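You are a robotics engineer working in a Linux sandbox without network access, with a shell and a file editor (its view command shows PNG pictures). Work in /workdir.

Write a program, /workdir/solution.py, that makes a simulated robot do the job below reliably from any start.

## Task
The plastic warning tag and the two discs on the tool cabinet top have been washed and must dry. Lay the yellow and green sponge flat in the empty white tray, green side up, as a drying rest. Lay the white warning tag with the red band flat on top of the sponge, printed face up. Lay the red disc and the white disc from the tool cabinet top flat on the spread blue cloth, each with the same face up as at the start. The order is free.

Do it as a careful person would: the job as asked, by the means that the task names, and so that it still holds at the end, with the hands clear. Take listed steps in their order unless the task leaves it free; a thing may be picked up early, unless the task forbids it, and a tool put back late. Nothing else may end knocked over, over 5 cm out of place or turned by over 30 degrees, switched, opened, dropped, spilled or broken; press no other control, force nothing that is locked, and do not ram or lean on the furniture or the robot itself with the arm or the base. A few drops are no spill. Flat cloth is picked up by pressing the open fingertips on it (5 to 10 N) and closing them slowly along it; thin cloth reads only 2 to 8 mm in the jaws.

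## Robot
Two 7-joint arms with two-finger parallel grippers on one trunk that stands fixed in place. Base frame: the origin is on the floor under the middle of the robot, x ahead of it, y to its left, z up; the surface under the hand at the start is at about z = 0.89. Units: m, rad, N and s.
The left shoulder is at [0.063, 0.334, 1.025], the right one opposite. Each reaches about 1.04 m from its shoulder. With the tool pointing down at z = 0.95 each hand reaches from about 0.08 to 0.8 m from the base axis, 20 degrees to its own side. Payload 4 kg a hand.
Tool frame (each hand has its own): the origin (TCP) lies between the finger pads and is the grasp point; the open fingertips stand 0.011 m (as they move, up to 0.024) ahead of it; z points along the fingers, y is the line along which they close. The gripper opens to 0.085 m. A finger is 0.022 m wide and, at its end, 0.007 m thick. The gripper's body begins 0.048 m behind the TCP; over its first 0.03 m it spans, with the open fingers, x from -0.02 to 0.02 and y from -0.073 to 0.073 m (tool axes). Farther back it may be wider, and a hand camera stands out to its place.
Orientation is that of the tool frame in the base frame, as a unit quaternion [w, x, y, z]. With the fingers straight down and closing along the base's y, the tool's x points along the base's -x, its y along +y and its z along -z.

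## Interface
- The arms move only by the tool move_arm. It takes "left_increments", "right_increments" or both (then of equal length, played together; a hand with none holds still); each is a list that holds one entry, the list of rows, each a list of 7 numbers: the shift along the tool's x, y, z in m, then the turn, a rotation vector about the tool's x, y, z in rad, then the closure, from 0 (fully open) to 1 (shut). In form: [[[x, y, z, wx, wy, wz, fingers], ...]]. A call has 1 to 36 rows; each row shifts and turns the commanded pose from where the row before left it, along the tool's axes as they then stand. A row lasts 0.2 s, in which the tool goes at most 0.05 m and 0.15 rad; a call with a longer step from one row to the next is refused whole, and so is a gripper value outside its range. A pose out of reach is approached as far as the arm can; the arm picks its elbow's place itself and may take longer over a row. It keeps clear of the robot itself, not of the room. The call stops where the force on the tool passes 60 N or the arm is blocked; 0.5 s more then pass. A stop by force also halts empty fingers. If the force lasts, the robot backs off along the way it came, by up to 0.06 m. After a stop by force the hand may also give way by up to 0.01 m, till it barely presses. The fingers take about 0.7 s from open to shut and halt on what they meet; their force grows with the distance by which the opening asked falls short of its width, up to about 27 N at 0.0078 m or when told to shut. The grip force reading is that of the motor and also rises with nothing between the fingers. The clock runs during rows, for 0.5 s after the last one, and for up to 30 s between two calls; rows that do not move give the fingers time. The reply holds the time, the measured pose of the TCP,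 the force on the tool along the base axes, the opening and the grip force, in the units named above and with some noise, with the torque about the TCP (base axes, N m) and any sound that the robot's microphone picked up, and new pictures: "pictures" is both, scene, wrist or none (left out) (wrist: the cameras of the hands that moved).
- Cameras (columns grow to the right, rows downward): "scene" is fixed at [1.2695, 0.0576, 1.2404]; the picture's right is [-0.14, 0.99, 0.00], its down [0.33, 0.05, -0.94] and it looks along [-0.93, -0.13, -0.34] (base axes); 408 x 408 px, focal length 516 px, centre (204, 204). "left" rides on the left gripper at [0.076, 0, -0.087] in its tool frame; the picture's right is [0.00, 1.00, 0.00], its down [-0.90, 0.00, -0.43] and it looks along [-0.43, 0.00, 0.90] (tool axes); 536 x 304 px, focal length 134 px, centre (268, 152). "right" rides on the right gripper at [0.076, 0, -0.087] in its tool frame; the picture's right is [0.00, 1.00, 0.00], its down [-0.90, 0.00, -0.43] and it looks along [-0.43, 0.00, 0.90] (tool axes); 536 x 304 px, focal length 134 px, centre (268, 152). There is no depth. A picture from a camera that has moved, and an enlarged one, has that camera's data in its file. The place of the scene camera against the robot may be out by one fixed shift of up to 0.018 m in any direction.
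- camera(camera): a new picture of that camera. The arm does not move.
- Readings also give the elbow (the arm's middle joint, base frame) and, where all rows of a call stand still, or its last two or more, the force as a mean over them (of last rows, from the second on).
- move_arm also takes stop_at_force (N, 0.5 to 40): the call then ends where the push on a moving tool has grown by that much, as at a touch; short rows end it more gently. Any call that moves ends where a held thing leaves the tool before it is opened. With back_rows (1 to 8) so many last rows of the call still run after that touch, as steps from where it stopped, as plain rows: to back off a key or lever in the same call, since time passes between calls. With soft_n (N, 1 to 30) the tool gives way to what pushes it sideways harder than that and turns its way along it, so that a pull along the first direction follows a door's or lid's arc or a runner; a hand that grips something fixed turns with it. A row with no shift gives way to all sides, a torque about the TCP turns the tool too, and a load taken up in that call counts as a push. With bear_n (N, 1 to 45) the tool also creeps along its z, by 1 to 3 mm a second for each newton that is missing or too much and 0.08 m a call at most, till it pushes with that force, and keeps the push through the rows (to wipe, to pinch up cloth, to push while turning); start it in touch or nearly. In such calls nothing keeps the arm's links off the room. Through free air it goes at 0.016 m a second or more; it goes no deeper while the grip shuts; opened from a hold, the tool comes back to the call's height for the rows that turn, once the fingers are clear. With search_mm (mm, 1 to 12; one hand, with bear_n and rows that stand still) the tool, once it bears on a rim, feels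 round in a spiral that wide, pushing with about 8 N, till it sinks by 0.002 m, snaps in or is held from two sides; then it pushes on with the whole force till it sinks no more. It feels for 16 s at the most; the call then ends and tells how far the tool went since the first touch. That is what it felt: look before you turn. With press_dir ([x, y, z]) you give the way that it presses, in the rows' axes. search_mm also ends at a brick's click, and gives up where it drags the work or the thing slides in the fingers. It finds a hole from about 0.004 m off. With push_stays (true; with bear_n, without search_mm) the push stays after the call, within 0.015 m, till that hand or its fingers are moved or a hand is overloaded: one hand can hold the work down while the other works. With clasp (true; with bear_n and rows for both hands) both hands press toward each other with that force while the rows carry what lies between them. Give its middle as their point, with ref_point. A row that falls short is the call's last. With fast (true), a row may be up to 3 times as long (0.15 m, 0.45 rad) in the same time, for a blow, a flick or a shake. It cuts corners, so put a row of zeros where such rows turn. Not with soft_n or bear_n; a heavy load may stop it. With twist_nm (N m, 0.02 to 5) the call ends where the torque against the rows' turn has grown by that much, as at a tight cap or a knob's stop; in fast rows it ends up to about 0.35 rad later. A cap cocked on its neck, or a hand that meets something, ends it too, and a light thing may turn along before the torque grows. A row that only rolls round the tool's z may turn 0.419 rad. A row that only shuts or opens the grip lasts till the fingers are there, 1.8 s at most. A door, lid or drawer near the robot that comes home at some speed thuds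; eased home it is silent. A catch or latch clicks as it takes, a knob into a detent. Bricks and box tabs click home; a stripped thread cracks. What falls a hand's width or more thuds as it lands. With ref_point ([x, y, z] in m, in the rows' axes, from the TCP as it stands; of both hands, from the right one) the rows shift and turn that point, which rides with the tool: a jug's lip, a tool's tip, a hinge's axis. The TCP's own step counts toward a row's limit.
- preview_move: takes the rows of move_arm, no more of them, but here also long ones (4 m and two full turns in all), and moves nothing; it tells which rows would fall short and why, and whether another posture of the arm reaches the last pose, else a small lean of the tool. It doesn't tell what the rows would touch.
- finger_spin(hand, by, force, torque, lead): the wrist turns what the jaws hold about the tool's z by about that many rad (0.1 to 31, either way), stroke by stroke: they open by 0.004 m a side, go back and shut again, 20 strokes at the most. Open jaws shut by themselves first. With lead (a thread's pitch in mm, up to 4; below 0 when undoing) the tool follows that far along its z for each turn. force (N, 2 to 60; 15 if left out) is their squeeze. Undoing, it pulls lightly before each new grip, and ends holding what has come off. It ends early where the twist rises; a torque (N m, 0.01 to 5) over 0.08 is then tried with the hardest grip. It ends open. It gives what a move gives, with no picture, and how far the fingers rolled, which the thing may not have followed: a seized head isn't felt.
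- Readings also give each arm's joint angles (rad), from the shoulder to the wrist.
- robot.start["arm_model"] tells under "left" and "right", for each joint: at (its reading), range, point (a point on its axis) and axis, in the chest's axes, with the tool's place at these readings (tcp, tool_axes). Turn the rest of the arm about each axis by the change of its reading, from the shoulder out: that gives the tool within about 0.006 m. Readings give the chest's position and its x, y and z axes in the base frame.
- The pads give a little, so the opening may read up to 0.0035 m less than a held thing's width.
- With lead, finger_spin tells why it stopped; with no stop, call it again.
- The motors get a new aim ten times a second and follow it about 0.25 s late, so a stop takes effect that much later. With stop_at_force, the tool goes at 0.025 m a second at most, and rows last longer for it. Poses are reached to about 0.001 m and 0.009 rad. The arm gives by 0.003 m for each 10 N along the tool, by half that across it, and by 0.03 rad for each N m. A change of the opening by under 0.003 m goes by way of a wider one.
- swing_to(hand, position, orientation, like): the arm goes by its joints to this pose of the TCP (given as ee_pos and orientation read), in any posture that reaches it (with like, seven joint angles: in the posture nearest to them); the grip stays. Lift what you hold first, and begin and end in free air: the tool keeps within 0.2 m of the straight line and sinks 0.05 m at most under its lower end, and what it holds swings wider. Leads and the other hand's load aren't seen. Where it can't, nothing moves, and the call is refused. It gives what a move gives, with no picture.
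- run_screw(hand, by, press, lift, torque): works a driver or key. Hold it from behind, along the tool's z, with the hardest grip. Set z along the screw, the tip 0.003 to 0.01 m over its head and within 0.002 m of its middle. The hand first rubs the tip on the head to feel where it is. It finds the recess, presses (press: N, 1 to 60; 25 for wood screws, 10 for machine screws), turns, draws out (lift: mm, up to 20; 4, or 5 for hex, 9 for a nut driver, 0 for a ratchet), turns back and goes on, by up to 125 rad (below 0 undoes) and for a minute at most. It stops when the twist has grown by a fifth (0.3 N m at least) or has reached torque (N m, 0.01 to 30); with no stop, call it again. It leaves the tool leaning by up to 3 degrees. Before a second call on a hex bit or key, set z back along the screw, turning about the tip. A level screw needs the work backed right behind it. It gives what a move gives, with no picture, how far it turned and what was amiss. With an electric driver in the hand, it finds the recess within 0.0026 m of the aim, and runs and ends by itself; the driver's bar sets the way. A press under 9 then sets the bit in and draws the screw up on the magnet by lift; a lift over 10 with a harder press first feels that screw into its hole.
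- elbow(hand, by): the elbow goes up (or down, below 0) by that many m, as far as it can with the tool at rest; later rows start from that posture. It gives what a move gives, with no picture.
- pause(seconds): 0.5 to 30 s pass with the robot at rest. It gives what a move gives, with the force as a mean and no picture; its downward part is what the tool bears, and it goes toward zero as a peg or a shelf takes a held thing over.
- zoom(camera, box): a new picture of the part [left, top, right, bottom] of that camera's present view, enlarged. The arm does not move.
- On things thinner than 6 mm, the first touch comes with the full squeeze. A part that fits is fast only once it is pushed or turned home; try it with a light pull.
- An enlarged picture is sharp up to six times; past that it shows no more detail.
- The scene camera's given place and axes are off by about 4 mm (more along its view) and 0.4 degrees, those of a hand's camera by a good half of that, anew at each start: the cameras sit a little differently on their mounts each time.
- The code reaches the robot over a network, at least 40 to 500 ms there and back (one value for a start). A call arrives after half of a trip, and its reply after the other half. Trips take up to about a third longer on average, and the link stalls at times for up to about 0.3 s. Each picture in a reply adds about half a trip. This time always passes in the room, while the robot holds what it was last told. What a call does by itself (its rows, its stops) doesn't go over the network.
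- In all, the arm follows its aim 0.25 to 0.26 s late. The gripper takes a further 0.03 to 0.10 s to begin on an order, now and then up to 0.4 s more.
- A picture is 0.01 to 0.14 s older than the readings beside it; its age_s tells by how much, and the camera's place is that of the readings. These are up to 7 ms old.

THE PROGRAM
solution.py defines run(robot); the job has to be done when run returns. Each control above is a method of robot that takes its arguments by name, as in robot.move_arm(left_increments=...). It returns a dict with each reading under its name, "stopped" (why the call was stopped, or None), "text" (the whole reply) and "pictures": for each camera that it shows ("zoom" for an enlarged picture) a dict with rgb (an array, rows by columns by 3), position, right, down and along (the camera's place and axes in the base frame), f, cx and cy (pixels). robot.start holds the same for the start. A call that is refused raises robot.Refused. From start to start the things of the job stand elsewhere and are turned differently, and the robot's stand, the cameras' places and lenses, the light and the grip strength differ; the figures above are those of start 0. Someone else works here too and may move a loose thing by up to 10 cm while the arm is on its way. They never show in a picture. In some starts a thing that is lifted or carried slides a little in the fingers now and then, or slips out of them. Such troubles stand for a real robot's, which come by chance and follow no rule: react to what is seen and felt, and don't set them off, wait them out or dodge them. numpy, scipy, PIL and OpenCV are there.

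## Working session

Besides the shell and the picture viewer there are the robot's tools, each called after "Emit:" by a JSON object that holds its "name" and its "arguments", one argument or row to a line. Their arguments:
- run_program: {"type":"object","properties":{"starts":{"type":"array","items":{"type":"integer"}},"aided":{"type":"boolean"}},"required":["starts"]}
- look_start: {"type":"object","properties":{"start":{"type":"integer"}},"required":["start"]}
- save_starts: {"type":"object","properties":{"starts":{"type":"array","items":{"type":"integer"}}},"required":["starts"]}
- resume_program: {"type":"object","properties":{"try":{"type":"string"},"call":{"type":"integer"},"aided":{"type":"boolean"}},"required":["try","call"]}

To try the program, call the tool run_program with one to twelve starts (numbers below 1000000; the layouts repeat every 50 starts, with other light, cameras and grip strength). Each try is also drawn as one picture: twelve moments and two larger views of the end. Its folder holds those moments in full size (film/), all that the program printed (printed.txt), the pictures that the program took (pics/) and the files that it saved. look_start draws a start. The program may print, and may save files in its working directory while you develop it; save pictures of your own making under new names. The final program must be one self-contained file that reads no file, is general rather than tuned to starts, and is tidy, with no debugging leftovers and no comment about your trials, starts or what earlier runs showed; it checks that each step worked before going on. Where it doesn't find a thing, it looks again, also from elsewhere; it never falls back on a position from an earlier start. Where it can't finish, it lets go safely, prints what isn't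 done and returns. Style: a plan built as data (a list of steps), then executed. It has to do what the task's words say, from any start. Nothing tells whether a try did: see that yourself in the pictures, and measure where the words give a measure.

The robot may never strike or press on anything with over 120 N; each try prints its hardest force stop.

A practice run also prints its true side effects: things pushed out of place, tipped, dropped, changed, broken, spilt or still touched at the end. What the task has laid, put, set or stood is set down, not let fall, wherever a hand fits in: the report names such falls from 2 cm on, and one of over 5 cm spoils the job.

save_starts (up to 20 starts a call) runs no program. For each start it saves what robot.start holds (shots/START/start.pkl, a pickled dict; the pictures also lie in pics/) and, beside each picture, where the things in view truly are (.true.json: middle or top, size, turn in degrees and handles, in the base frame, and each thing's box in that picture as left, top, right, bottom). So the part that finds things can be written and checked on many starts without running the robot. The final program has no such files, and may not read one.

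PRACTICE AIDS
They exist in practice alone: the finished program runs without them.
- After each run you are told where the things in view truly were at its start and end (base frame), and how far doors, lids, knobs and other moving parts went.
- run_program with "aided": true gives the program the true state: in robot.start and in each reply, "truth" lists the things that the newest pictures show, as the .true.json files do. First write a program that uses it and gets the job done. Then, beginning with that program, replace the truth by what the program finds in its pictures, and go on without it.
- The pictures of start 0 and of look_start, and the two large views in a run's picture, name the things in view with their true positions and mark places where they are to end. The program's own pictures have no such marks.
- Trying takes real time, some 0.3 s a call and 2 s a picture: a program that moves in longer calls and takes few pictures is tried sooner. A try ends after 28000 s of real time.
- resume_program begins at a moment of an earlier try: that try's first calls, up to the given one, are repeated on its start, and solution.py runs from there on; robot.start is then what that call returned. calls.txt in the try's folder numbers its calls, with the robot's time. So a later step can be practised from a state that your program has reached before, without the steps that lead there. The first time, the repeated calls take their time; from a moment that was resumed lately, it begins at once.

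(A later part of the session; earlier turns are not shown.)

```bash
cd /workdir; python3 -c "
import cv2, numpy as np
ims=[cv2.imread(f'/workdir/shots/{i}/pics/000_scene.png') for i in range(40)]
g=np.vstack([np.hstack(ims[12+r*4:12+r*4+4]) for r in range(4)])
cv2.imwrite('/workdir/pics/m1.png',g)
g=np.vstack([np.hstack(ims[28+r*4:28+r*4+4]) for r in range(3)])
cv2.imwrite('/workdir/pics/m2.png',g)
L=[cv2.imread(f'/workdir/shots/{i}/pics/000_{c}.png') for i in [1,32,8,10] for c in ['left','right']]
print([l.shape for l in L])
g=np.vstack([np.hstack(L[r*2:r*2+2]) for r in range(4)])
cv2.imwrite('/workdir/pics/m3.png',g)
"
python3 -c "
import pickle, json, numpy as np
np.set_printoptions(precision=3,suppress=True)
for i in range(40):
    d=pickle.load(open(f'shots/{i}/start.pkl','rb'))
    p=d['pictures']
    print(i, d['left_ee_pos'], d['right_ee_pos'], d['left_orientation'],d['right_orientation'], p['scene']['position'], p['scene']['f'], p['left']['f'], p['right']['f'], d['chest position'])
"; cat shots/32/pics/*.true.json
```

```text
[(304, 536, 3), (304, 536, 3), (304, 536, 3), (304, 536, 3), (304, 536, 3), (304, 536, 3), (304, 536, 3), (304, 536, 3)]
0 [0.3382, 0.1647, 1.1926] [0.3554, -0.1235, 1.1697] [0.0, 0.0, 1.0, 0.0] [0.0, 0.0, 1.0, 0.0] [1.27  0.058 1.24 ] 515.5 133.8 133.8 [-0.0002, 0.0002, 1.0248]
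1 [0.4374, 0.1419, 1.1167] [0.4267, -0.1715, 1.1414] [0.0, 0.0, 1.0, 0.0] [0.0, 0.0, 1.0, 0.0] [ 1.014 -0.491  1.373] 472.5 133.8 133.8 [0.0001, 0.0, 1.0247]
2 [0.3742, 0.2671, 1.165] [0.4526, -0.0814, 1.1237] [0.0, 0.0, 1.0, 0.0] [0.0, 0.0, 1.0, 0.0] [0.953 0.62  1.262] 521.2 133.8 133.8 [0.0001, -0.0001, 1.0246]
3 [0.4154, 0.1968, 1.1644] [0.3441, -0.1514, 1.1868] [0.0, 0.0, 1.0, 0.0] [0.001, 0.0, 1.0, 0.001] [ 0.973 -0.519  1.209] 498.6 133.8 133.8 [-0.0, -0.0, 1.0248]
4 [0.4013, 0.2245, 1.1668] [0.3487, -0.1418, 1.2016] [0.0, 0.0, 1.0, 0.0] [0.001, 0.0, 1.0, 0.001] [ 1.17  -0.291  1.317] 505.3 133.8 133.8 [0.0, -0.0, 1.0246]
5 [0.3366, 0.1678, 1.2059] [0.3658, -0.0883, 1.1512] [0.0, 0.0, 1.0, 0.0] [0.0, 0.0, 1.0, 0.0] [1.084 0.561 1.275] 503.7 133.8 133.8 [0.0, -0.0, 1.025]
6 [0.341, 0.1587, 1.1972] [0.4411, -0.1302, 1.1163] [0.0, 0.0, 1.0, 0.0] [0.0, 0.0, 1.0, 0.0] [1.048 0.498 1.258] 464.6 133.8 133.8 [-0.0, -0.0002, 1.0247]
7 [0.4202, 0.187, 1.1576] [0.4079, -0.2123, 1.1564] [0.001, 0.0, 1.0, -0.001] [0.001, 0.0, 1.0, 0.001] [0.977 0.535 1.35 ] 475.4 133.8 133.8 [0.0001, -0.0, 1.0248]
8 [0.4214, 0.1845, 1.108] [0.3593, -0.1108, 1.1667] [0.0, -0.001, 1.0, 0.0] [0.0, 0.0, 1.0, 0.0] [0.903 0.697 1.262] 399.1 133.8 133.8 [-0.0, -0.0001, 1.0246]
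9 [0.4147, 0.1985, 1.1419] [0.4257, -0.174, 1.128] [0.0, -0.001, 1.0, 0.0] [0.0, 0.0, 1.0, 0.0] [ 1.418 -0.433  1.408] 560.5 133.8 133.8 [-0.0001, 0.0001, 1.0249]
10 [0.3348, 0.5463, 1.1481] [0.3855, -0.2507, 1.1436] [0.0, 0.0, 1.0, 0.0] [0.0, 0.0, 1.0, 0.0] [ 1.226 -0.366  1.219] 406.9 133.8 133.8 [0.0001, -0.0002, 1.0248]
11 [0.4288, 0.1661, 1.1108] [0.4348, -0.1499, 1.0778] [0.0, 0.0, 1.0, 0.0] [0.0, 0.0, 1.0, 0.0] [1.132 0.276 1.306] 515.8 133.8 133.8 [-0.0001, -0.0, 1.0246]
12 [0.4347, 0.15, 1.1167] [0.414, -0.2003, 1.1232] [0.0, -0.001, 1.0, 0.0] [0.0, 0.0, 1.0, 0.0] [ 1.163 -0.138  1.312] 493.1 133.8 133.8 [-0.0002, 0.0001, 1.0247]
13 [0.3987, 0.2291, 1.1816] [0.3542, -0.1267, 1.1618] [0.0, 0.0, 1.0, 0.0] [0.0, 0.0, 1.0, 0.0] [0.9   0.648 1.308] 505.8 133.8 133.8 [-0.0001, 0.0, 1.0248]
14 [0.4083, 0.2114, 1.1696] [0.357, -0.1192, 1.1893] [0.0, 0.0, 1.0, 0.0] [0.0, 0.0, 1.0, 0.0] [ 1.537 -0.006  1.504] 560.5 133.8 133.8 [0.0002, -0.0, 1.0248]
15 [0.3052, 0.5732, 1.1281] [0.4318, -0.1581, 1.1161] [0.0, 0.0, 1.0, 0.0] [0.0, 0.0, 1.0, 0.0] [ 1.559 -0.312  1.312] 560.5 133.8 133.8 [-0.0001, 0.0002, 1.0248]
16 [0.4261, 0.1726, 1.1395] [0.4293, -0.1644, 1.1385] [0.0, 0.0, 1.0, 0.0] [0.0, 0.0, 1.0, 0.0] [1.209 0.045 1.225] 472.1 133.8 133.8 [-0.0, 0.0, 1.0249]
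17 [0.4232, 0.1805, 1.1022] [0.3394, -0.1619, 1.1954] [0.0, -0.001, 1.0, 0.0] [0.0, 0.0, 1.0, 0.0] [ 1.487 -0.254  1.434] 560.5 133.8 133.8 [0.0001, 0.0001, 1.0249]
18 [0.3117, 0.5718, 1.1386] [0.414, -0.2005, 1.117] [0.0, 0.0, 1.0, 0.0] [0.0, 0.0, 1.0, 0.0] [ 0.9   -0.509  1.41 ] 439.6 133.8 133.8 [-0.0001, 0.0002, 1.0248]
19 [0.4357, 0.1459, 1.1131] [0.3994, -0.2277, 1.121] [0.0, 0.0, 1.0, 0.0] [0.0, 0.0, 1.0, 0.0] [ 0.918 -1.032  1.27 ] 560.5 133.8 133.8 [0.0001, 0.0, 1.0246]
20 [0.4067, 0.2151, 1.1274] [0.4433, -0.1216, 1.1196] [0.001, 0.0, 1.0, -0.001] [0.0, 0.0, 1.0, 0.0] [ 1.241 -0.674  1.433] 560.5 133.8 133.8 [-0.0001, -0.0001, 1.0249]
21 [0.4141, 0.2, 1.1589] [0.4392, -0.1365, 1.1287] [0.0, 0.0, 1.0, 0.0] [0.0, 0.0, 1.0, 0.0] [ 1.191 -0.112  1.208] 474.5 133.8 133.8 [0.0, -0.0001, 1.0249]
22 [0.2643, 0.6144, 1.148] [0.4463, -0.1101, 1.1072] [0.0, 0.0, 1.0, 0.0] [0.0, 0.0, 1.0, 0.0] [1.224 0.625 1.252] 348.0 133.8 133.8 [0.0001, 0.0, 1.0248]
23 [0.3572, 0.1179, 1.175] [0.3495, -0.139, 1.159] [0.0, -0.001, 1.0, 0.0] [0.0, 0.0, 1.0, 0.0] [ 1.01  -0.566  1.254] 488.3 133.8 133.8 [-0.0, -0.0002, 1.0246]
24 [0.4855, 0.2442, 1.1249] [0.3578, -0.1162, 1.1894] [0.0, -0.001, 1.0, 0.0] [0.0, 0.0, 1.0, 0.0] [ 0.945 -0.564  1.272] 497.6 133.8 133.8 [-0.0001, 0.0002, 1.0248]
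25 [0.3887, 0.2462, 1.1431] [0.4375, -0.1415, 1.1233] [0.001, 0.0, 1.0, 0.0] [0.0, 0.0, 1.0, 0.0] [1.092 0.511 1.211] 475.8 133.8 133.8 [-0.0, -0.0001, 1.025]
26 [0.4383, 0.1393, 1.1153] [0.3439, -0.1523, 1.1939] [0.0, 0.0, 1.0, 0.0] [0.001, 0.0, 1.0, 0.001] [1.178 0.228 1.173] 469.7 133.8 133.8 [0.0001, 0.0001, 1.0247]
27 [0.4179, 0.1913, 1.1018] [0.4375, -0.1414, 1.0782] [0.0, 0.0, 1.0, 0.0] [0.0, 0.0, 1.0, 0.0] [1.21  0.015 1.295] 444.8 133.8 133.8 [-0.0001, -0.0001, 1.0249]
28 [0.3564, 0.1204, 1.1823] [0.4253, -0.175, 1.1254] [0.0, 0.0, 1.0, 0.0] [0.0, 0.0, 1.0, 0.0] [1.1   0.392 1.263] 495.3 133.8 133.8 [-0.0001, 0.0001, 1.0248]
29 [0.3195, 0.5631, 1.1346] [0.3371, -0.1666, 1.1971] [0.0, 0.0, 1.0, 0.0] [0.0, -0.001, 1.0, 0.0] [ 1.063 -0.502  1.365] 411.4 133.8 133.8 [-0.0, 0.0, 1.0247]
30 [0.423, 0.1799, 1.1066] [0.4373, -0.1424, 1.1313] [0.0, 0.0, 1.0, 0.0] [0.0, 0.0, 1.0, 0.0] [ 0.755 -0.633  1.302] 440.4 133.8 133.8 [0.0001, 0.0001, 1.0248]
31 [0.4185, 0.1909, 1.1074] [0.3487, -0.141, 1.18] [0.001, -0.001, 1.0, -0.001] [0.0, 0.0, 1.0, 0.0] [1.21  0.066 1.313] 470.4 133.8 133.8 [-0.0001, -0.0002, 1.0248]
32 [0.3484, 0.1415, 1.1908] [0.4033, -0.221, 1.1649] [0.0, 0.0, 1.0, 0.0] [0.0, 0.0, 1.0, 0.0] [1.098 0.505 1.221] 457.7 133.8 133.8 [-0.0001, 0.0001, 1.0248]
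33 [0.3526, 0.1312, 1.1605] [0.4252, -0.1756, 1.1042] [0.0, 0.0, 1.0, 0.0] [0.0, 0.0, 1.0, 0.0] [ 1.21  -0.841  1.351] 560.5 133.8 133.8 [0.0001, 0.0001, 1.0246]
34 [0.4084, 0.2119, 1.1482] [0.4197, -0.1881, 1.1281] [0.001, -0.001, 1.0, -0.001] [0.0, 0.0, 1.0, 0.0] [ 1.043 -0.44   1.174] 547.4 133.8 133.8 [0.0, 0.0001, 1.0249]
35 [0.4021, 0.2228, 1.1003] [0.4378, -0.1403, 1.1323] [0.0, 0.0, 1.0, 0.0] [0.0, 0.0, 1.0, 0.0] [1.408 0.468 1.45 ] 560.5 133.8 133.8 [0.0001, -0.0, 1.0247]
36 [0.4812, 0.2522, 1.1174] [0.4115, -0.2055, 1.17] [0.0, -0.001, 1.0, 0.0] [0.0, 0.0, 1.0, 0.0] [ 1.049 -0.497  1.181] 517.2 133.8 133.8 [0.0, 0.0001, 1.0248]
37 [0.4411, 0.1299, 1.1277] [0.4058, -0.2166, 1.1712] [0.0, 0.0, 1.0, 0.0] [0.001, 0.0, 1.0, 0.001] [ 0.916 -0.626  1.344] 494.8 133.8 133.8 [-0.0001, 0.0, 1.0247]
38 [0.4663, 0.2788, 1.0985] [0.4428, -0.1238, 1.0989] [0.0, -0.001, 1.0, 0.0] [0.0, 0.0, 1.0, 0.0] [1.137 0.305 1.282] 453.2 133.8 133.8 [0.0, -0.0001, 1.0247]
39 [0.4074, 0.2135, 1.1281] [0.3703, -0.066, 1.1709] [0.001, 0.0, 1.0, -0.001] [0.0, 0.0, 1.0, 0.0] [ 1.162 -0.192  1.227] 500.2 133.8 133.8 [0.0001, -0.0002, 1.0247]
{"time_s": 0.0, "things": [{"name": "sponge", "centre": [0.626, -0.187, 0.906], "corners": [[0.655, -0.232, 0.893], [0.656, -0.143, 0.893], [0.597, -0.142, 0.907], [0.595, -0.232, 0.919]], "top_z": 0.922, "box": [159, 186, 191, 205]}, {"name": "white stock tray", "top": [0.79, 0.03, 0.893], "size": [0.244, 0.124], "yaw": -90.0}, {"name": "warning tag", "centre": [0.506, -0.214, 0.891], "size": [0.06, 0.11, 0.002], "yaw": -28.0, "tilt": 0, "foot_top_z": [0.89, 0.891], "box": [143, 151, 180, 177]}, {"name": "red disc", "centre": [0.595, -0.061, 0.892], "size": [0.04, 0.04, 0.005], "yaw": -91.0, "tilt": 0, "foot_top_z": [0.89, 0.895]}, {"name": "microfibre cloth",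 "centre": [0.577, 0.218, 0.893], "corners": [[0.702, 0.088, 0.893], [0.706, 0.347, 0.894], [0.443, 0.355, 0.893], [0.439, 0.095, 0.893]], "top_z": 0.895, "box": [252, 146, 336, 210]}, {"name": "white disc", "centre": [0.445, 0.016, 0.892], "size": [0.04, 0.04, 0.005], "yaw": -179.0, "tilt": 0, "foot_top_z": [0.89, 0.895], "box": [221, 142, 234, 154]}]}{"time_s": 0.0, "things": [{"name": "sponge", "centre": [0.626, -0.187, 0.906], "corners": [[0.655, -0.232, 0.893], [0.656, -0.143, 0.893], [0.597, -0.142, 0.907], [0.595, -0.232, 0.919]], "top_z": 0.922, "box": [264, 178, 294, 199]}, {"name": "white stock tray", "top": [0.79, 0.03, 0.893], "size": [0.244, 0.124], "yaw": -90.0}, {"name": "warning tag", "centre": [0.506, -0.214, 0.891], "size": [0.06, 0.11, 0.002], "yaw": -28.0, "tilt": 0, "foot_top_z": [0.89, 0.891], "box": [250, 137, 290, 168]}, {"name": "red disc", "centre": [0.595, -0.061, 0.892], "size": [0.04, 0.04, 0.005], "yaw": -91.0, "tilt": 0, "foot_top_z": [0.89, 0.895], "box": [311, 172, 320, 183]}, {"name": "microfibre cloth", "centre": [0.577, 0.218, 0.893], "corners": [[0.702, 0.088, 0.893], [0.706, 0.347, 0.894], [0.443, 0.355, 0.893], [0.439, 0.095, 0.893]], "top_z": 0.895, "box": [354, 131, 477, 204]}, {"name": "white disc", "centre": [0.445, 0.016, 0.892], "size": [0.04, 0.04, 0.005], "yaw": -179.0, "tilt": 0, "foot_top_z": [0.89, 0.895], "box": [345, 126, 361, 140]}]}{"time_s": 0.0, "things": [{"name": "sponge", "centre": [0.626, -0.187, 0.906], "corners": [[0.655, -0.232, 0.893], [0.656, -0.143, 0.893], [0.597, -0.142, 0.907], [0.595, -0.232, 0.919]], "top_z": 0.922, "box": [97, 226, 151, 261]}, {"name": "white stock tray", "top": [0.79, 0.03, 0.893], "size": [0.244, 0.124], "yaw": -90.0}, {"name": "warning tag", "centre": [0.506, -0.214, 0.891], "size":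 [0.06, 0.11, 0.002], "yaw": -28.0, "tilt": 0, "foot_top_z": [0.89, 0.891], "box": [146, 224, 183, 243]}, {"name": "red disc", "centre": [0.595, -0.061, 0.892], "size": [0.04, 0.04, 0.005], "yaw": -91.0, "tilt": 0, "foot_top_z": [0.89, 0.895], "box": [169, 259, 191, 270]}, {"name": "microfibre cloth", "centre": [0.577, 0.218, 0.893], "corners": [[0.702, 0.088, 0.893], [0.706, 0.347, 0.894], [0.443, 0.355, 0.893], [0.439, 0.095, 0.893]], "top_z": 0.895, "box": [201, 264, 408, 408]}, {"name": "white disc", "centre": [0.445, 0.016, 0.892], "size": [0.04, 0.04, 0.005], "yaw": -179.0, "tilt": 0, "foot_top_z": [0.89, 0.895], "box": [256, 249, 278, 260]}]}
```

View /workdir/pics/m2.png

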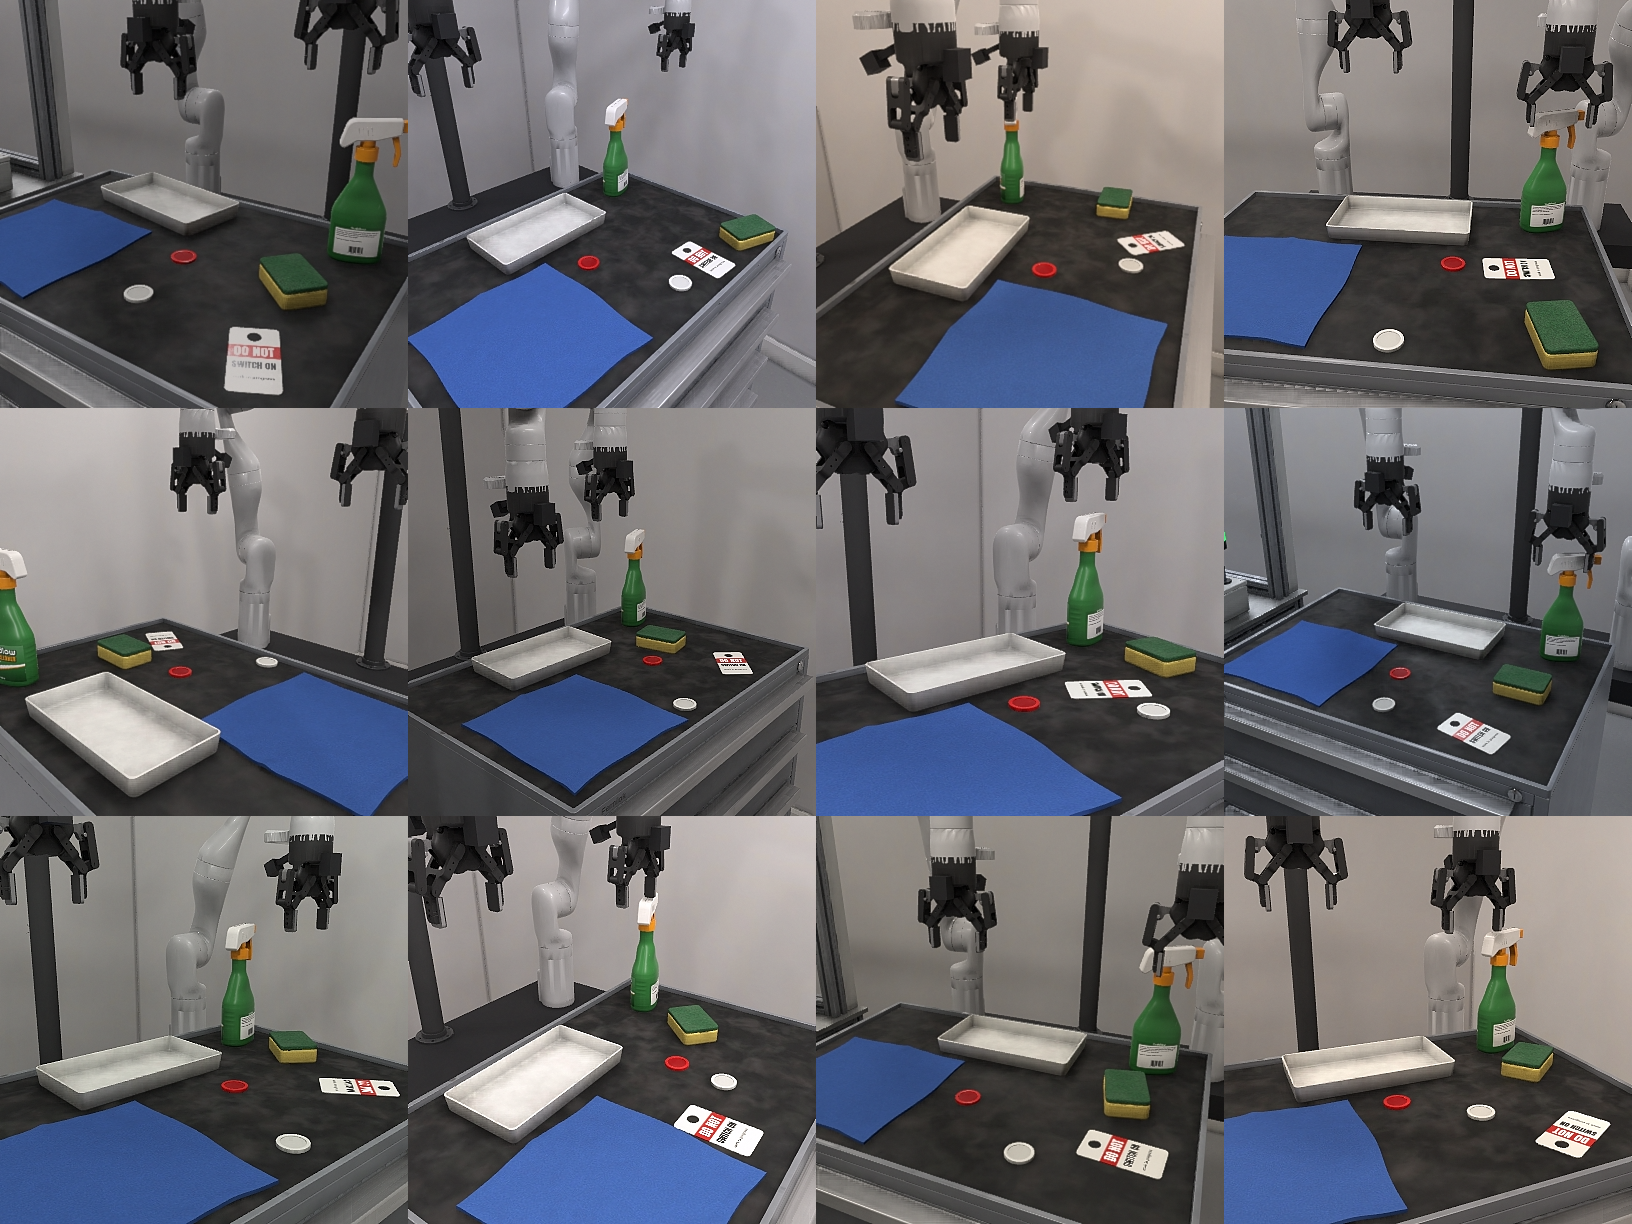

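View /workdir/pics/m3.png

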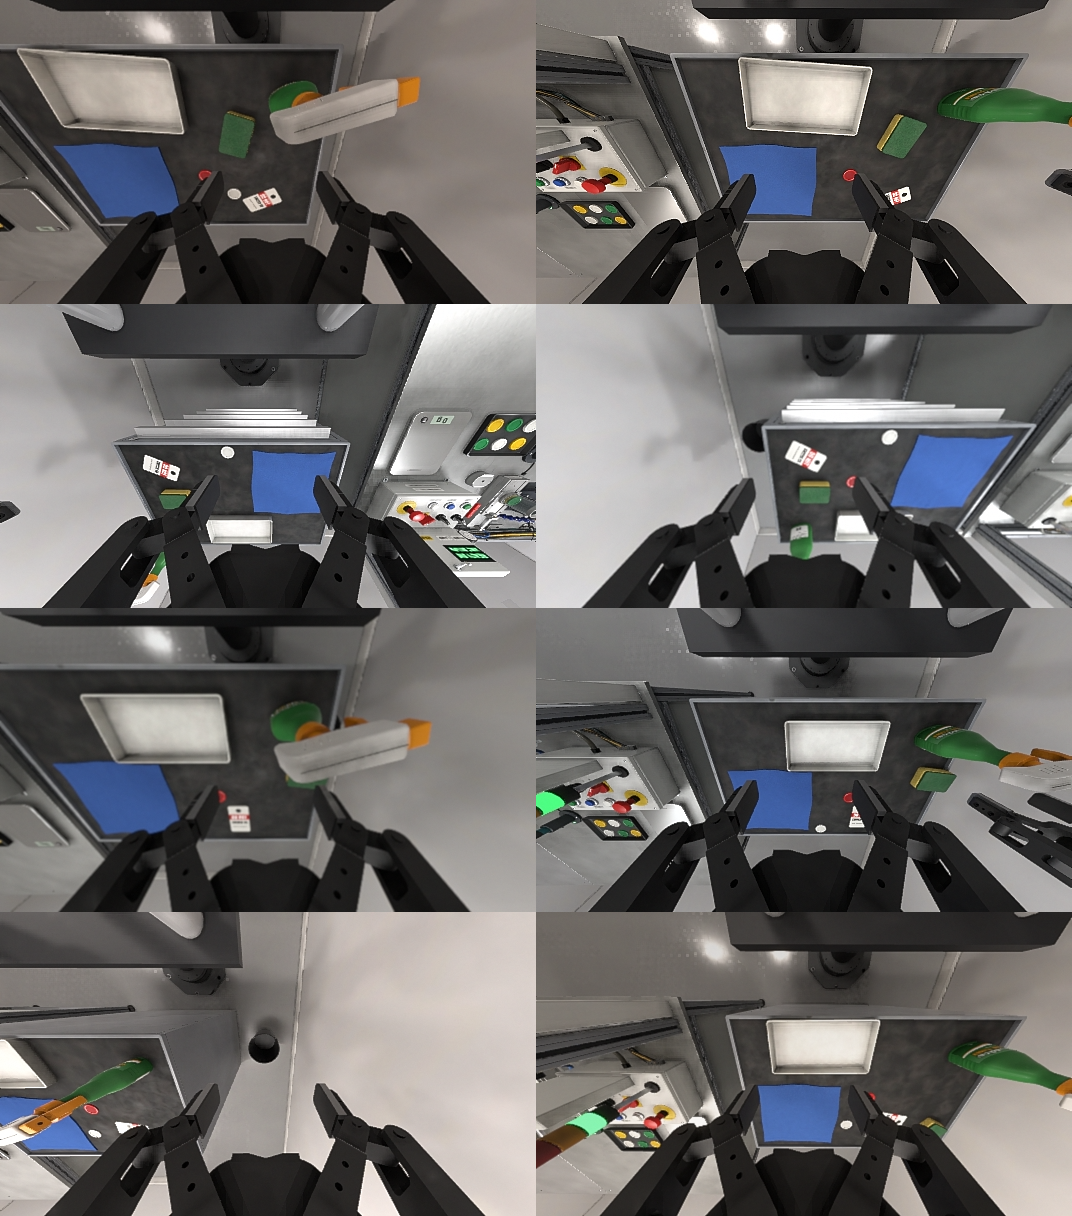

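```bash
mkdir -p /workdir/dev; cd /workdir; cat > dev/base.py <<'EOF'
import numpy as np, pickle, json
from scipy.spatial.transform import Rotation as Rot
np.set_printoptions(precision=4, suppress=True)
def down(yaw):
    return Rot.from_euler('z', yaw) * Rot.from_quat([0, 1, 0, 0])
def tip(w):
    return 0.011 + np.sqrt(0.0575**2 - (0.037 - (0.085 - w) / 2)**2) - 0.044
class H:
    def __init__(s, robot):
        s.r = robot; s.last = dict(robot.start); s.grip = {'left': 0., 'right': 0.}; s.truth = {}; s.note(robot.start); s.log=[]
    def note(s, rep):
        s.last.update({k: v for k, v in rep.items()})
        t = rep.get('truth')
        if t:
            for x in (t['things'] if isinstance(t, dict) else t): s.truth[x['name']] = x
        return rep
    def pose(s, h):
        q = s.last[h + '_orientation']
        return np.array(s.last[h + '_ee_pos']), Rot.from_quat([q[1], q[2], q[3], q[0]])
    def rows(s, h, p1, R1=None, grip=None, step=0.04, n=None):
        p0, R0 = s.pose(h)
        if R1 is None: R1 = R0
        p1 = np.array(p1, float)
        rv = (R0.inv() * R1).as_rotvec()
        if n is None: n = int(max(1, np.ceil(np.linalg.norm(p1 - p0) / step), np.ceil(np.linalg.norm(rv) / 0.14)))
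        if grip is not None: s.grip[h] = grip
        out = []
        for i in range(n):
            Ri = R0 * Rot.from_rotvec(rv * i / n)
            out.append([*map(float, Ri.inv().apply((p1 - p0) / n)), *map(float, rv / n), float(s.grip[h])])
        return out
    def send(s, h, rows, tag='', **kw):
        rep = s.note(s.r.move_arm(**{h + '_increments': [rows]}, **kw))
        s.show(h, rep, tag); return rep
    def show(s, h, rep, tag=''):
        print(f"{tag:10s} t={rep['t']:.1f}", h, rep[h + '_ee_pos'], rep[h + '_orientation'], 'F', rep[h + '_force'], 'T', rep[h+'_torque'], 'w', rep[h + '_opening'], 'g', rep[h + '_gripper_force'], 'stop', rep['stopped'])
    def go(s, h, p, R=None, grip=None, step=0.04, tag='', n=None, **kw):
        rows = s.rows(h, p, R, grip, step, n)
        while len(rows) > 36:
            s.send(h, rows[:36], tag); rows = rows[36:]
        return s.send(h, rows, tag, **kw)
EOF
cat > solution.py <<'EOF'
import sys, os, time
sys.path.insert(0, '/workdir/dev')
exec(open('/workdir/dev/base.py').read()) if os.path.exists('/workdir/dev/base.py') else None
def run(robot):
    print(os.getcwd(), os.listdir('.'), [m for m in dir(robot) if not m.startswith('_')])
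    A = H(robot); h = 'left'
    print(robot.start['truth'])
    p, R = A.pose(h)
    A.go(h, [p[0], p[1], 1.22], tag='up')
    rep = A.go(h, [0.58, 0.1, 1.2], down(0), tag='survey', pictures='both')
    print(rep['text'])
    z = robot.zoom(camera='left', box=[134, 0, 402, 220])
    print(z.keys(), z['text'], {k: (v.shape if k == 'rgb' else v) for k, v in z['pictures']['zoom'].items()})
    z = robot.zoom(camera='scene', box=[200, 0, 400, 200])
    print({k: (v.shape if k == 'rgb' else v) for k, v in z['pictures']['zoom'].items()})
    t = A.truth['warning tag']; c = np.array(t['centre']); yaw = np.radians(t['yaw'] - 90)
    R = down(yaw)
    print(robot.preview_move(left_increments=[A.rows(h, [c[0], c[1], 0.97], R, n=1)]))
    A.go(h, [c[0], c[1], 1.1], R, tag='over')
    A.go(h, [c[0], c[1], 0.97], R, tag='hover', pictures='wrist')
    robot.zoom(camera='left', box=[188, 80, 348, 220])
    for g in [0.1, 0.15, 0.2, 0.25, 0.3, 0.4, 0.5, 0.6, 0.18]:
        A.send(h, [[0, 0, 0, 0, 0, 0, g]], tag=f'g={g}')
    A.grip[h] = 0.18
    A.go(h, [c[0], c[1], 0.92], R, tag='low', pictures='wrist')
    rep = A.go(h, [c[0], c[1], 0.90], R, tag='touch', step=0.002, stop_at_force=3, pictures='both')
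    print(rep['text'])
    A.send(h, [[0, 0, 0, 0, 0, 0, 0.18]] * 3, tag='still')
    rep = A.send(h, [[0, 0, 0, 0, 0, 0, g] for g in np.linspace(0.18, 0.45, 12)], tag='close', bear_n=4, pictures='both')
    print(rep['text'])
    A.grip[h] = 0.45
    p, _ = A.pose(h)
    A.go(h, p + [0, 0, 0.03], R, step=0.005, tag='lift', pictures='both')
    robot.zoom(camera='scene', box=[220, 250, 400, 400])
    robot.zoom(camera='left', box=[168, 100, 368, 260])
    A.note(robot.pause(seconds=3))
    rep = A.go(h, p + [0, 0, 0.05], R, step=0.02, tag='lift', pictures='both')
    print(A.truth['warning tag'])
EOF
```

```text
(no output)
```

Emit:
{"name": "run_program", "arguments": {
  "starts": [0],
  "aided": true
}}

```text
start 0: the program ran to its end; ended at 46 s after 29 calls; force stops 0; side effects: none; picture: runs/003_start0/film.png
truly, at the start (base frame, m): sponge middle [0.592, -0.001, 0.906]; white stock tray top [0.46, -0.03, 0.893], turned 90.0 degrees; warning tag middle [0.784, 0.096, 0.891], turned 5.0 degrees; red disc middle [0.615, 0.082, 0.892], turned -161.0 degrees; microfibre cloth middle [0.673, -0.218, 0.893]; white disc middle [0.684, 0.06, 0.892], turned 55.0 degrees; spray bottle trigger middle [0.42, 0.269, 1.07], turned to -0.0 degrees (shut 0.0, open 20.0); spray bottle middle [0.43, 0.24, 1.002], turned -70.0 degrees; stock tray middle [0.46, -0.03, 0.905], turned 90.0 degrees
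truly, at the end (base frame, m): sponge middle [0.592, -0.001, 0.906]; white stock tray top [0.46, -0.03, 0.893], turned 90.0 degrees; warning tag middle [0.784, 0.096, 0.891], turned 5.0 degrees; red disc middle [0.615, 0.082, 0.892], turned -161.0 degrees; microfibre cloth middle [0.673, -0.218, 0.893]; white disc middle [0.684, 0.06, 0.892], turned 55.0 degrees; spray bottle middle [0.43, 0.24, 1.002], turned -70.0 degrees; spray bottle trigger middle [0.42, 0.269, 1.07], turned to -0.0 degrees (shut 0.0, open 20.0); stock tray middle [0.46, -0.03, 0.905], turned 90.0 degrees; top tool cabinet drawer middle [0.703, -0.03, 0.776], slid to 0.0 (shut 0.0, open 0.415)
truly, parts that move: spray bottle trigger turns from 0 (shut) to 20 (open) degrees: -0 at the start, -0 to -0 on the way, -0 at the end; top tool cabinet drawer slides from 0 (shut) to 415 (open) mm: 0 at the start, 0 to 0 on the way, 0 at the end
stop None
t: 32.5
left_ee_pos: [0.636, 0.1119, 1.0826]
left_orientation: [0.021, 0.325, 0.946, -0.005]
left_force: [-0.9, 0.4, -0.5]
left_torque: [0.03, -0.01, 0.03]
left_opening: 0.0698
left_gripper_force: 0.1
left_joint angles: [0.112, 1.075, -1.77, 0.55, 1.466, 2.047, 3.067]
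left_elbow: [0.424, 0.3031, 1.2306]
left hand out of reach, approached as far as the arm can: row 5 (row 5: joint 6, 7 at its end (1 is at the shoulder); short by 0.003 m and 0.017 rad)
right_ee_pos: [0.3554, -0.1235, 1.1697]
right_orientation: [0.0, 0.0, 1.0, 0.0]
right_force: [0.4, 0.7, 0.2]
right_torque: [-0.03, -0.01, 0.01]
right_opening: 0.0852
right_gripper_force: 0.1
right_joint angles: [0.597, 0.115, -0.01, 1.339, 0.002, 1.688, 2.532]
right_elbow: [0.1047, -0.3081, 1.445]
left joints allow a turn about the tool's z of: [0.0, -6.109]
chest position: [-0.0002, 0.0002, 1.0248]
chest axes: [[1.0, 0.0, 0.0], [0.0, 1.0, 0.0], [0.0, 0.0, 1.0]]
still      t=34.3 left [0.6359, 0.1118, 1.0828] [0.021, 0.325, 0.946, -0.005] F [-0.6, 0.0, 0.0] T [0.01, -0.02, 0.0] w 0.0698 g 0.0 stop None
close      t=37.6 left [0.6363, 0.1115, 1.0637] [0.022, 0.325, 0.945, -0.004] F [-0.1, 1.1, -0.5] T [0.02, 0.02, -0.01] w 0.0473 g 0.1 stop None
t: 37.6
left_ee_pos: [0.6363, 0.1115, 1.0637]
left_orientation: [0.022, 0.325, 0.945, -0.004]
left_force: [-0.1, 1.1, -0.5]
left_mean force: [-0.22, -0.09, -0.1]
left_torque: [0.02, 0.02, -0.01]
left_opening: 0.0473
left_gripper_force: 0.1
left_joint angles: [0.075, 1.103, -1.773, 0.637, 1.443, 2.016, 3.016]
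left_elbow: [0.4361, 0.316, 1.2194]
right_ee_pos: [0.3554, -0.1234, 1.1697]
right_orientation: [0.0, 0.0, 1.0, 0.0]
right_force: [-0.1, -0.7, -0.4]
right_mean force: [-0.06, -0.05, -0.07]
right_torque: [-0.01, -0.01, 0.02]
right_opening: 0.0852
right_gripper_force: 0.1
right_joint angles: [0.597, 0.115, -0.012, 1.339, 0.002, 1.688, 2.532]
right_elbow: [0.1047, -0.3081, 1.445]
left joints allow a turn about the tool's z of: [0.0, -6.109]
chest position: [-0.0002, 0.0002, 1.0248]
chest axes: [[1.0, 0.0, 0.0], [0.0, 1.0, 0.0], [0.0, 0.0, 1.0]]
lift       t=39.0 left [0.6353, 0.1117, 1.0651] [0.023, 0.353, 0.936, -0.005] F [0.7, 0.1, 0.3] T [0.0, -0.02, 0.0] w 0.0473 g 0.2 stop None
lift       t=45.5 left [0.6346, 0.1114, 1.0654] [0.026, 0.356, 0.934, -0.002] F [-1.0, 0.0, -0.6] T [-0.02, 0.0, 0.04] w 0.0473 g 0.1 stop None
{'name': 'warning tag', 'centre': [0.784, 0.096, 0.891], 'size': [0.06, 0.11, 0.002], 'yaw': 5.0, 'tilt': 0, 'foot_top_z': [0.89, 0.891]}
```

```bash
cd /workdir; ls -R runs/003_start0; cat runs/003_start0/calls.txt; head -c 7000 runs/003_start0/printed.txt
```

```text
runs/003_start0:
calls.txt
film
film.png
pics
printed.txt
solution.py

runs/003_start0/film:
00_0s.png
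01_3s.png
02_10s.png
03_16s.png
04_22s.png
05_29s.png
06_33s.png
07_38s.png
08_39s.png
09_45s.png
10_46s.png
11_46s.png

runs/003_start0/pics:
000_left.json
000_left.png
000_right.json
000_right.png
000_scene.json
000_scene.png
002_left.json
002_left.png
002_scene.json
002_scene.png
003_zoom.json
003_zoom.png
004_zoom.json
004_zoom.png
007_left.json
007_left.png
009_zoom.json
009_zoom.png
021_left.json
021_left.png
026_left.json
026_left.png
026_scene.json
026_scene.png
028_left.json
028_left.png
028_scene.json
028_scene.png
029_left.json
029_left.png
029_scene.json
029_scene.png
030_zoom.json
030_zoom.png
031_zoom.json
031_zoom.png
034_left.json
034_left.png
034_scene.json
034_scene.png
1 0.9 s move_arm
2 3.3 s move_arm
3 4.0 s zoom
4 4.6 s zoom
5 5.2 s preview_move
6 6.4 s move_arm
7 9.2 s move_arm
8 9.8 s zoom
9 11.3 s move_arm
10 13.0 s move_arm
11 14.3 s move_arm
12 15.7 s move_arm
13 16.9 s move_arm
14 18.2 s move_arm
15 19.5 s move_arm
16 20.8 s move_arm
17 22.3 s move_arm
18 23.7 s move_arm
19 26.5 s move_arm
20 28.6 s move_arm
21 30.6 s move_arm
22 32.5 s move_arm
23 34.3 s move_arm
24 37.6 s move_arm
25 39.0 s move_arm
26 39.8 s zoom
27 40.4 s zoom
28 44.4 s pause
29 45.5 s move_arm
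/workdir/runs/003_start0 ['.link', 'solution.py', 'printed.txt', 'pics'] ['Refused', 'start']
[{'name': 'sponge', 'centre': [0.592, -0.001, 0.906], 'corners': [[0.545, 0.026, 0.907], [0.549, -0.034, 0.893], [0.639, -0.028, 0.893], [0.635, 0.032, 0.893]], 'top_z': 0.922}, {'name': 'white stock tray', 'top': [0.46, -0.03, 0.893], 'size': [0.244, 0.124], 'yaw': 90.0}, {'name': 'warning tag', 'centre': [0.784, 0.096, 0.891], 'size': [0.06, 0.11, 0.002], 'yaw': 5.0, 'tilt': 0, 'foot_top_z': [0.89, 0.891]}, {'name': 'red disc', 'centre': [0.615, 0.082, 0.892], 'size': [0.04, 0.04, 0.005], 'yaw': -161.0, 'tilt': 0, 'foot_top_z': [0.89, 0.895]}, {'name': 'microfibre cloth', 'centre': [0.673, -0.218, 0.893], 'corners': [[0.548, -0.088, 0.893], [0.544, -0.347, 0.894], [0.807, -0.355, 0.893], [0.811, -0.095, 0.893]], 'top_z': 0.895}, {'name': 'white disc', 'centre': [0.684, 0.06, 0.892], 'size': [0.04, 0.04, 0.005], 'yaw': 55.0, 'tilt': 0, 'foot_top_z': [0.89, 0.895]}, {'name': 'spray bottle trigger', 'centre': [0.42, 0.269, 1.07], 'handles': [[0.417, 0.275, 1.065]], 'moves': 'turns', 'axis': [-0.94, -0.34, 0.0], 'pivot': [0.421, 0.265, 1.093], 'now': -0.0, 'shut_open': [0.0, 20.0]}, {'name': 'spray bottle', 'centre': [0.43, 0.24, 1.002], 'size': [0.099, 0.052, 0.225], 'yaw': -70.0, 'tilt': 0, 'foot_top_z': [0.89, 1.115]}, {'name': 'stock tray', 'centre': [0.46, -0.03, 0.905], 'size': [0.26, 0.14, 0.03], 'yaw': 90.0, 'tilt': 0, 'foot_top_z': [0.89, 0.92]}]
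up         t=0.9 left [0.338, 0.1662, 1.2187] [0.001, 0.0, 1.0, 0.0] F [-0.7, -1.1, 0.4] T [0.0, 0.02, -0.01] w 0.0853 g 0.0 stop None
survey     t=3.3 left [0.5347, 0.1122, 1.2044] [0.001, 0.0, 1.0, 0.0] F [-1.1, 0.1, 1.2] T [0.04, 0.02, 0.01] w 0.0853 g 0.0 stop None
t: 3.3
left_ee_pos: [0.5347, 0.1122, 1.2044]
left_orientation: [0.001, 0.0, 1.0, 0.0]
left_force: [-1.1, 0.1, 1.2]
left_torque: [0.04, 0.02, 0.01]
left_opening: 0.0853
left_gripper_force: 0.0
left_joint angles: [0.428, 0.616, 0.003, 0.475, -0.002, 2.051, 2.716]
left_elbow: [0.2845, 0.2358, 1.3669]
left hand out of reach, approached as far as the arm can: row 6 (row 6: joint 6 at its end (1 is at the shoulder); short by 0.012 m and 0.0 rad)
right_ee_pos: [0.3555, -0.1236, 1.1698]
right_orientation: [0.0, 0.0, 1.0, 0.0]
right_force: [0.4, 0.1, -1.0]
right_torque: [-0.02, 0.02, -0.01]
right_opening: 0.0852
right_gripper_force: 0.0
right_joint angles: [0.597, 0.115, -0.01, 1.339, 0.002, 1.686, 2.532]
right_elbow: [0.1047, -0.3081, 1.445]
left joints allow a turn about the tool's z of: [0.349, -5.76]
chest position: [-0.0002, 0.0002, 1.0248]
chest axes: [[1.0, 0.0, 0.0], [0.0, 1.0, 0.0], [0.0, 0.0, 1.0]]
dict_keys(['stopped', 'text', '1.38 times; it has an f, cx and cy of its own', 'truth', 'pictures']) 1.38 times; it has an f, cx and cy of its own {'position': array([0.4585, 0.1126, 1.2914]), 'right': array([0.0009, 1.    , 0.0005]), 'down': array([ 0.9024, -0.001 ,  0.4307]), 'along': array([ 0.4307,  0.0001, -0.9025]), 'f': 184.9, 'cx': 268.0, 'cy': 210.0, 'age_s': 0.035, 'rgb': (304, 536, 3)}
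{'position': array([1.2695, 0.0576, 1.2404]), 'right': array([-0.1361,  0.9907,  0.    ]), 'down': array([ 0.3341,  0.0459, -0.9414]), 'along': array([-0.9327, -0.1281, -0.3373]), 'f': 1051.5, 'cx': 8.2, 'cy': 416.2, 'age_s': 0.036, 'rgb': (408, 408, 3)}
{'stopped': None, 'text': 'left hand would fall short: row 1 (row 1: joint 6, 7 at its end (1 is at the shoulder); short by 0.229 m and 0.995 rad; no clear posture reaches the last pose from here; it does with the tool turned by [0.052, -0.524, 0.0] rad about the base axes)', 'left hand would fall short': 'row 1 (row 1: joint 6, 7 at its end (1 is at the shoulder); short by 0.229 m and 0.995 rad; no clear posture reaches the last pose from here; it does with the tool turned by [0.052, -0.524, 0.0] rad about the base axes)', 'truth': [{'name': 'sponge', 'centre': [0.592, -0.001, 0.906], 'corners': [[0.545, 0.026, 0.907], [0.549, -0.034, 0.893], [0.639, -0.028, 0.893], [0.635, 0.032, 0.893]], 'top_z': 0.922}, {'name': 'white stock tray', 'top': [0.46, -0.03, 0.893], 'size': [0.244, 0.124], 'yaw': 90.0}, {'name': 'warning tag', 'centre': [0.784, 0.096, 0.891], 'size': [0.06, 0.11, 0.002], 'yaw': 5.0, 'tilt': 0, 'foot_top_z': [0.89, 0.891]}, {'name': 'red disc', 'centre': [0.615, 0.082, 0.892], 'size': [0.04, 0.04, 0.005], 'yaw': -161.0, 'tilt': 0, 'foot_top_z': [0.89, 0.895]}, {'name': 'microfibre cloth', 'centre': [0.673, -0.218, 0.893], 'corners': [[0.548, -0.088, 0.893], [0.544, -0.347, 0.894], [0.807, -0.355, 0.893], [0.811, -0.095, 0.893]], 'top_z': 0.895}, {'name': 'white disc', 'centre': [0.684, 0.06, 0.892], 'size': [0.04, 0.04, 0.005], 'yaw': 55.0, 'tilt': 0, 'foot_top_z': [0.89, 0.895]}, {'name': 'spray bottle trigger', 'centre': [0.42, 0.269, 1.07], 'handles': [[0.417, 0.275, 1.065]], 'moves': 'turns', 'axis': [-0.94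, -0.34, 0.0], 'pivot': [0.421, 0.265, 1.093], 'now': -0.0, 'shut_open': [0.0, 20.0]}, {'name': 'spray bottle', 'centre': [0.43, 0.24, 1.002], 'size': [0.099, 0.052, 0.225], 'yaw': -70.0, 'tilt': 0, 'foot_top_z': [0.89, 1.115]}, {'name': 'stock tray', 'centre': [0.46, -0.03, 0.905], 'size': [0.26, 0.14, 0.03], 'yaw': 90.0, 'tilt': 0, 'foot_top_z': [0.89, 0.92]}], 'pictures': {}}
over       t=6.4 left [0.5572, 0.1115, 1.1946] [0.009, 0.068, 0.998, -0.002] F [-0.6, 0.1, 0.2] T [0.04, -0.01, -0.01] w 0.0853 g 0.0 stop None
hover      t=9.2 left [0.6152, 0.1058, 1.1312] [0.007, 0.242, 0.97, -0.006] F [0.6, -0.4, 0.5] T [0.02, -0.01, -0.03] w 0.0853 g 0.1 stop None
g=0.1      t=11.3 left [0.6151, 0.1057, 1.1313] [0.007, 0.242, 0.97, -0.006] F [0.5, 0.2, -0.3] T [0.0, 0.01, 0.01] w 0.0763 g 0.0 stop None
g=0.15     t=13.0 left [0.6151, 0.1057, 1.1314] [0.007, 0.242, 0.97, -0.006] F [-0.4, -0.4, 0.4] T [-0.01, 0.0, 0.01] w 0.0726 g 0.1 stop None
g=0.2      t=14.3 left [0.6151, 0.1057, 1.1314] [0.007, 0.242, 0.97, -0.006] F [-0.7, -0.1, 0.6] T [0.0, 0.03, 0.01] w 0.0684 g 0.0 stop None
g=0.25     t=15.7 left [0.6151, 0.1057, 1.1314] [0.007, 0.242, 0.97, -0.006] F [0.1, -0.3, -0.1] T [-0.01, 0.0, 0.03] w 0.0643 g 0.0 stop None
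g=0.3      t=16.9 left [0.6151, 0.1057, 1.1314] [0.007, 0.242, 0.97, -0.006] F [-0.3, -0.1, -0.3] T [0.03, -0.03, 0.01] w 0.0593 g 0.0 stop None
g=0.4      t=18.2 left [0.6151, 0.1057, 1.1314] [0.007, 0.242, 0.97, -0.006] F [1.0, -0.1, -0.2] T [0.0, -0.03, 0.0] w 0.0513 g 0.0 stop None
g=0.5      t=19.5 left [0.6151, 0.1057, 1.1314] [0.007, 0.242, 0.97, -0.006] F [0.1, 0.1, 0.3] T [-0.04, 0.0, -0.02] w 0.0426 g 0.0 stop None
g=0.6      t=20.8 left [0.6151, 0.1057, 1.1314] [0.007, 0.242, 0.97, -0.006] F [0.0, 0.9, -0.3] T [-0.02, 0.02, 0.01] w 0.0344 g 0.0 stop None
g=0.18     t=22.3 left [0.6151, 0.1057, 1.1314] [0.007, 0.242, 0.97, -0.006] F [-0.8, 0.5, -0.2] T [-0.03, 0.0, -0.03] w 0.0704 g 0.0 stop None
low        t=23.7 left [0.6206, 0.1058, 1.1213] [0.011, 0.261, 0.965, -0.004] F [0.1, 0.0, 0.3] T [-0.02, 0.02, 0.01] w 0.0704 g 0.0 stop None
touch      t=26.5 left [0.6262, 0.1057, 1.108
```

View /workdir/runs/003_start0/film.png

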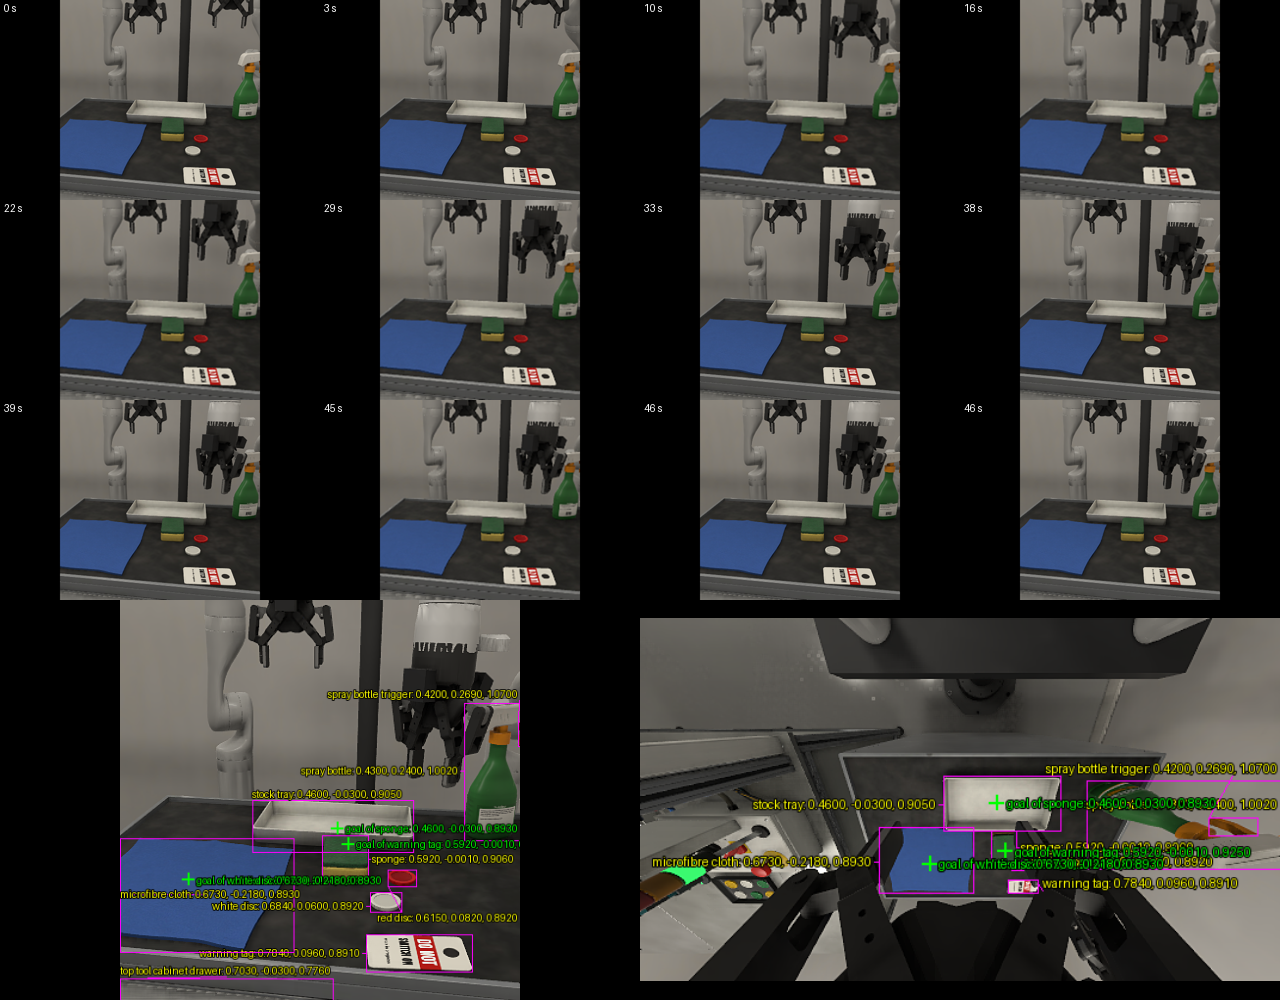

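```bash
cd /workdir; python3 -c "
import cv2, numpy as np
a=[cv2.imread(f'runs/003_start0/pics/{n}.png') for n in ['003_zoom','009_zoom','031_zoom','002_left']]
g=np.vstack([np.hstack(a[:2]),np.hstack(a[2:])])
b=np.hstack([cv2.imread(f'runs/003_start0/pics/{n}.png') for n in ['004_zoom','030_zoom']])
b=np.pad(b,((0,0),(0,g.shape[1]-b.shape[1]),(0,0)))
cv2.imwrite('pics/a.png',np.vstack([g,b]))
c=[cv2.resize(cv2.imread(f'shots/{i}/pics/000_scene.png')[:260,x:x+260],None,fx=2.5,fy=2.5,interpolation=cv2.INTER_CUBIC) for i,x in [(30,0),(8,120),(33,40),(19,60)]]
c=[np.clip((x/255.)**0.6*255,0,255).astype(np.uint8) for x in c]
cv2.imwrite('pics/b.png',np.vstack([np.hstack(c[:2]),np.hstack(c[2:])]))
"
```

```text
(no output)
```

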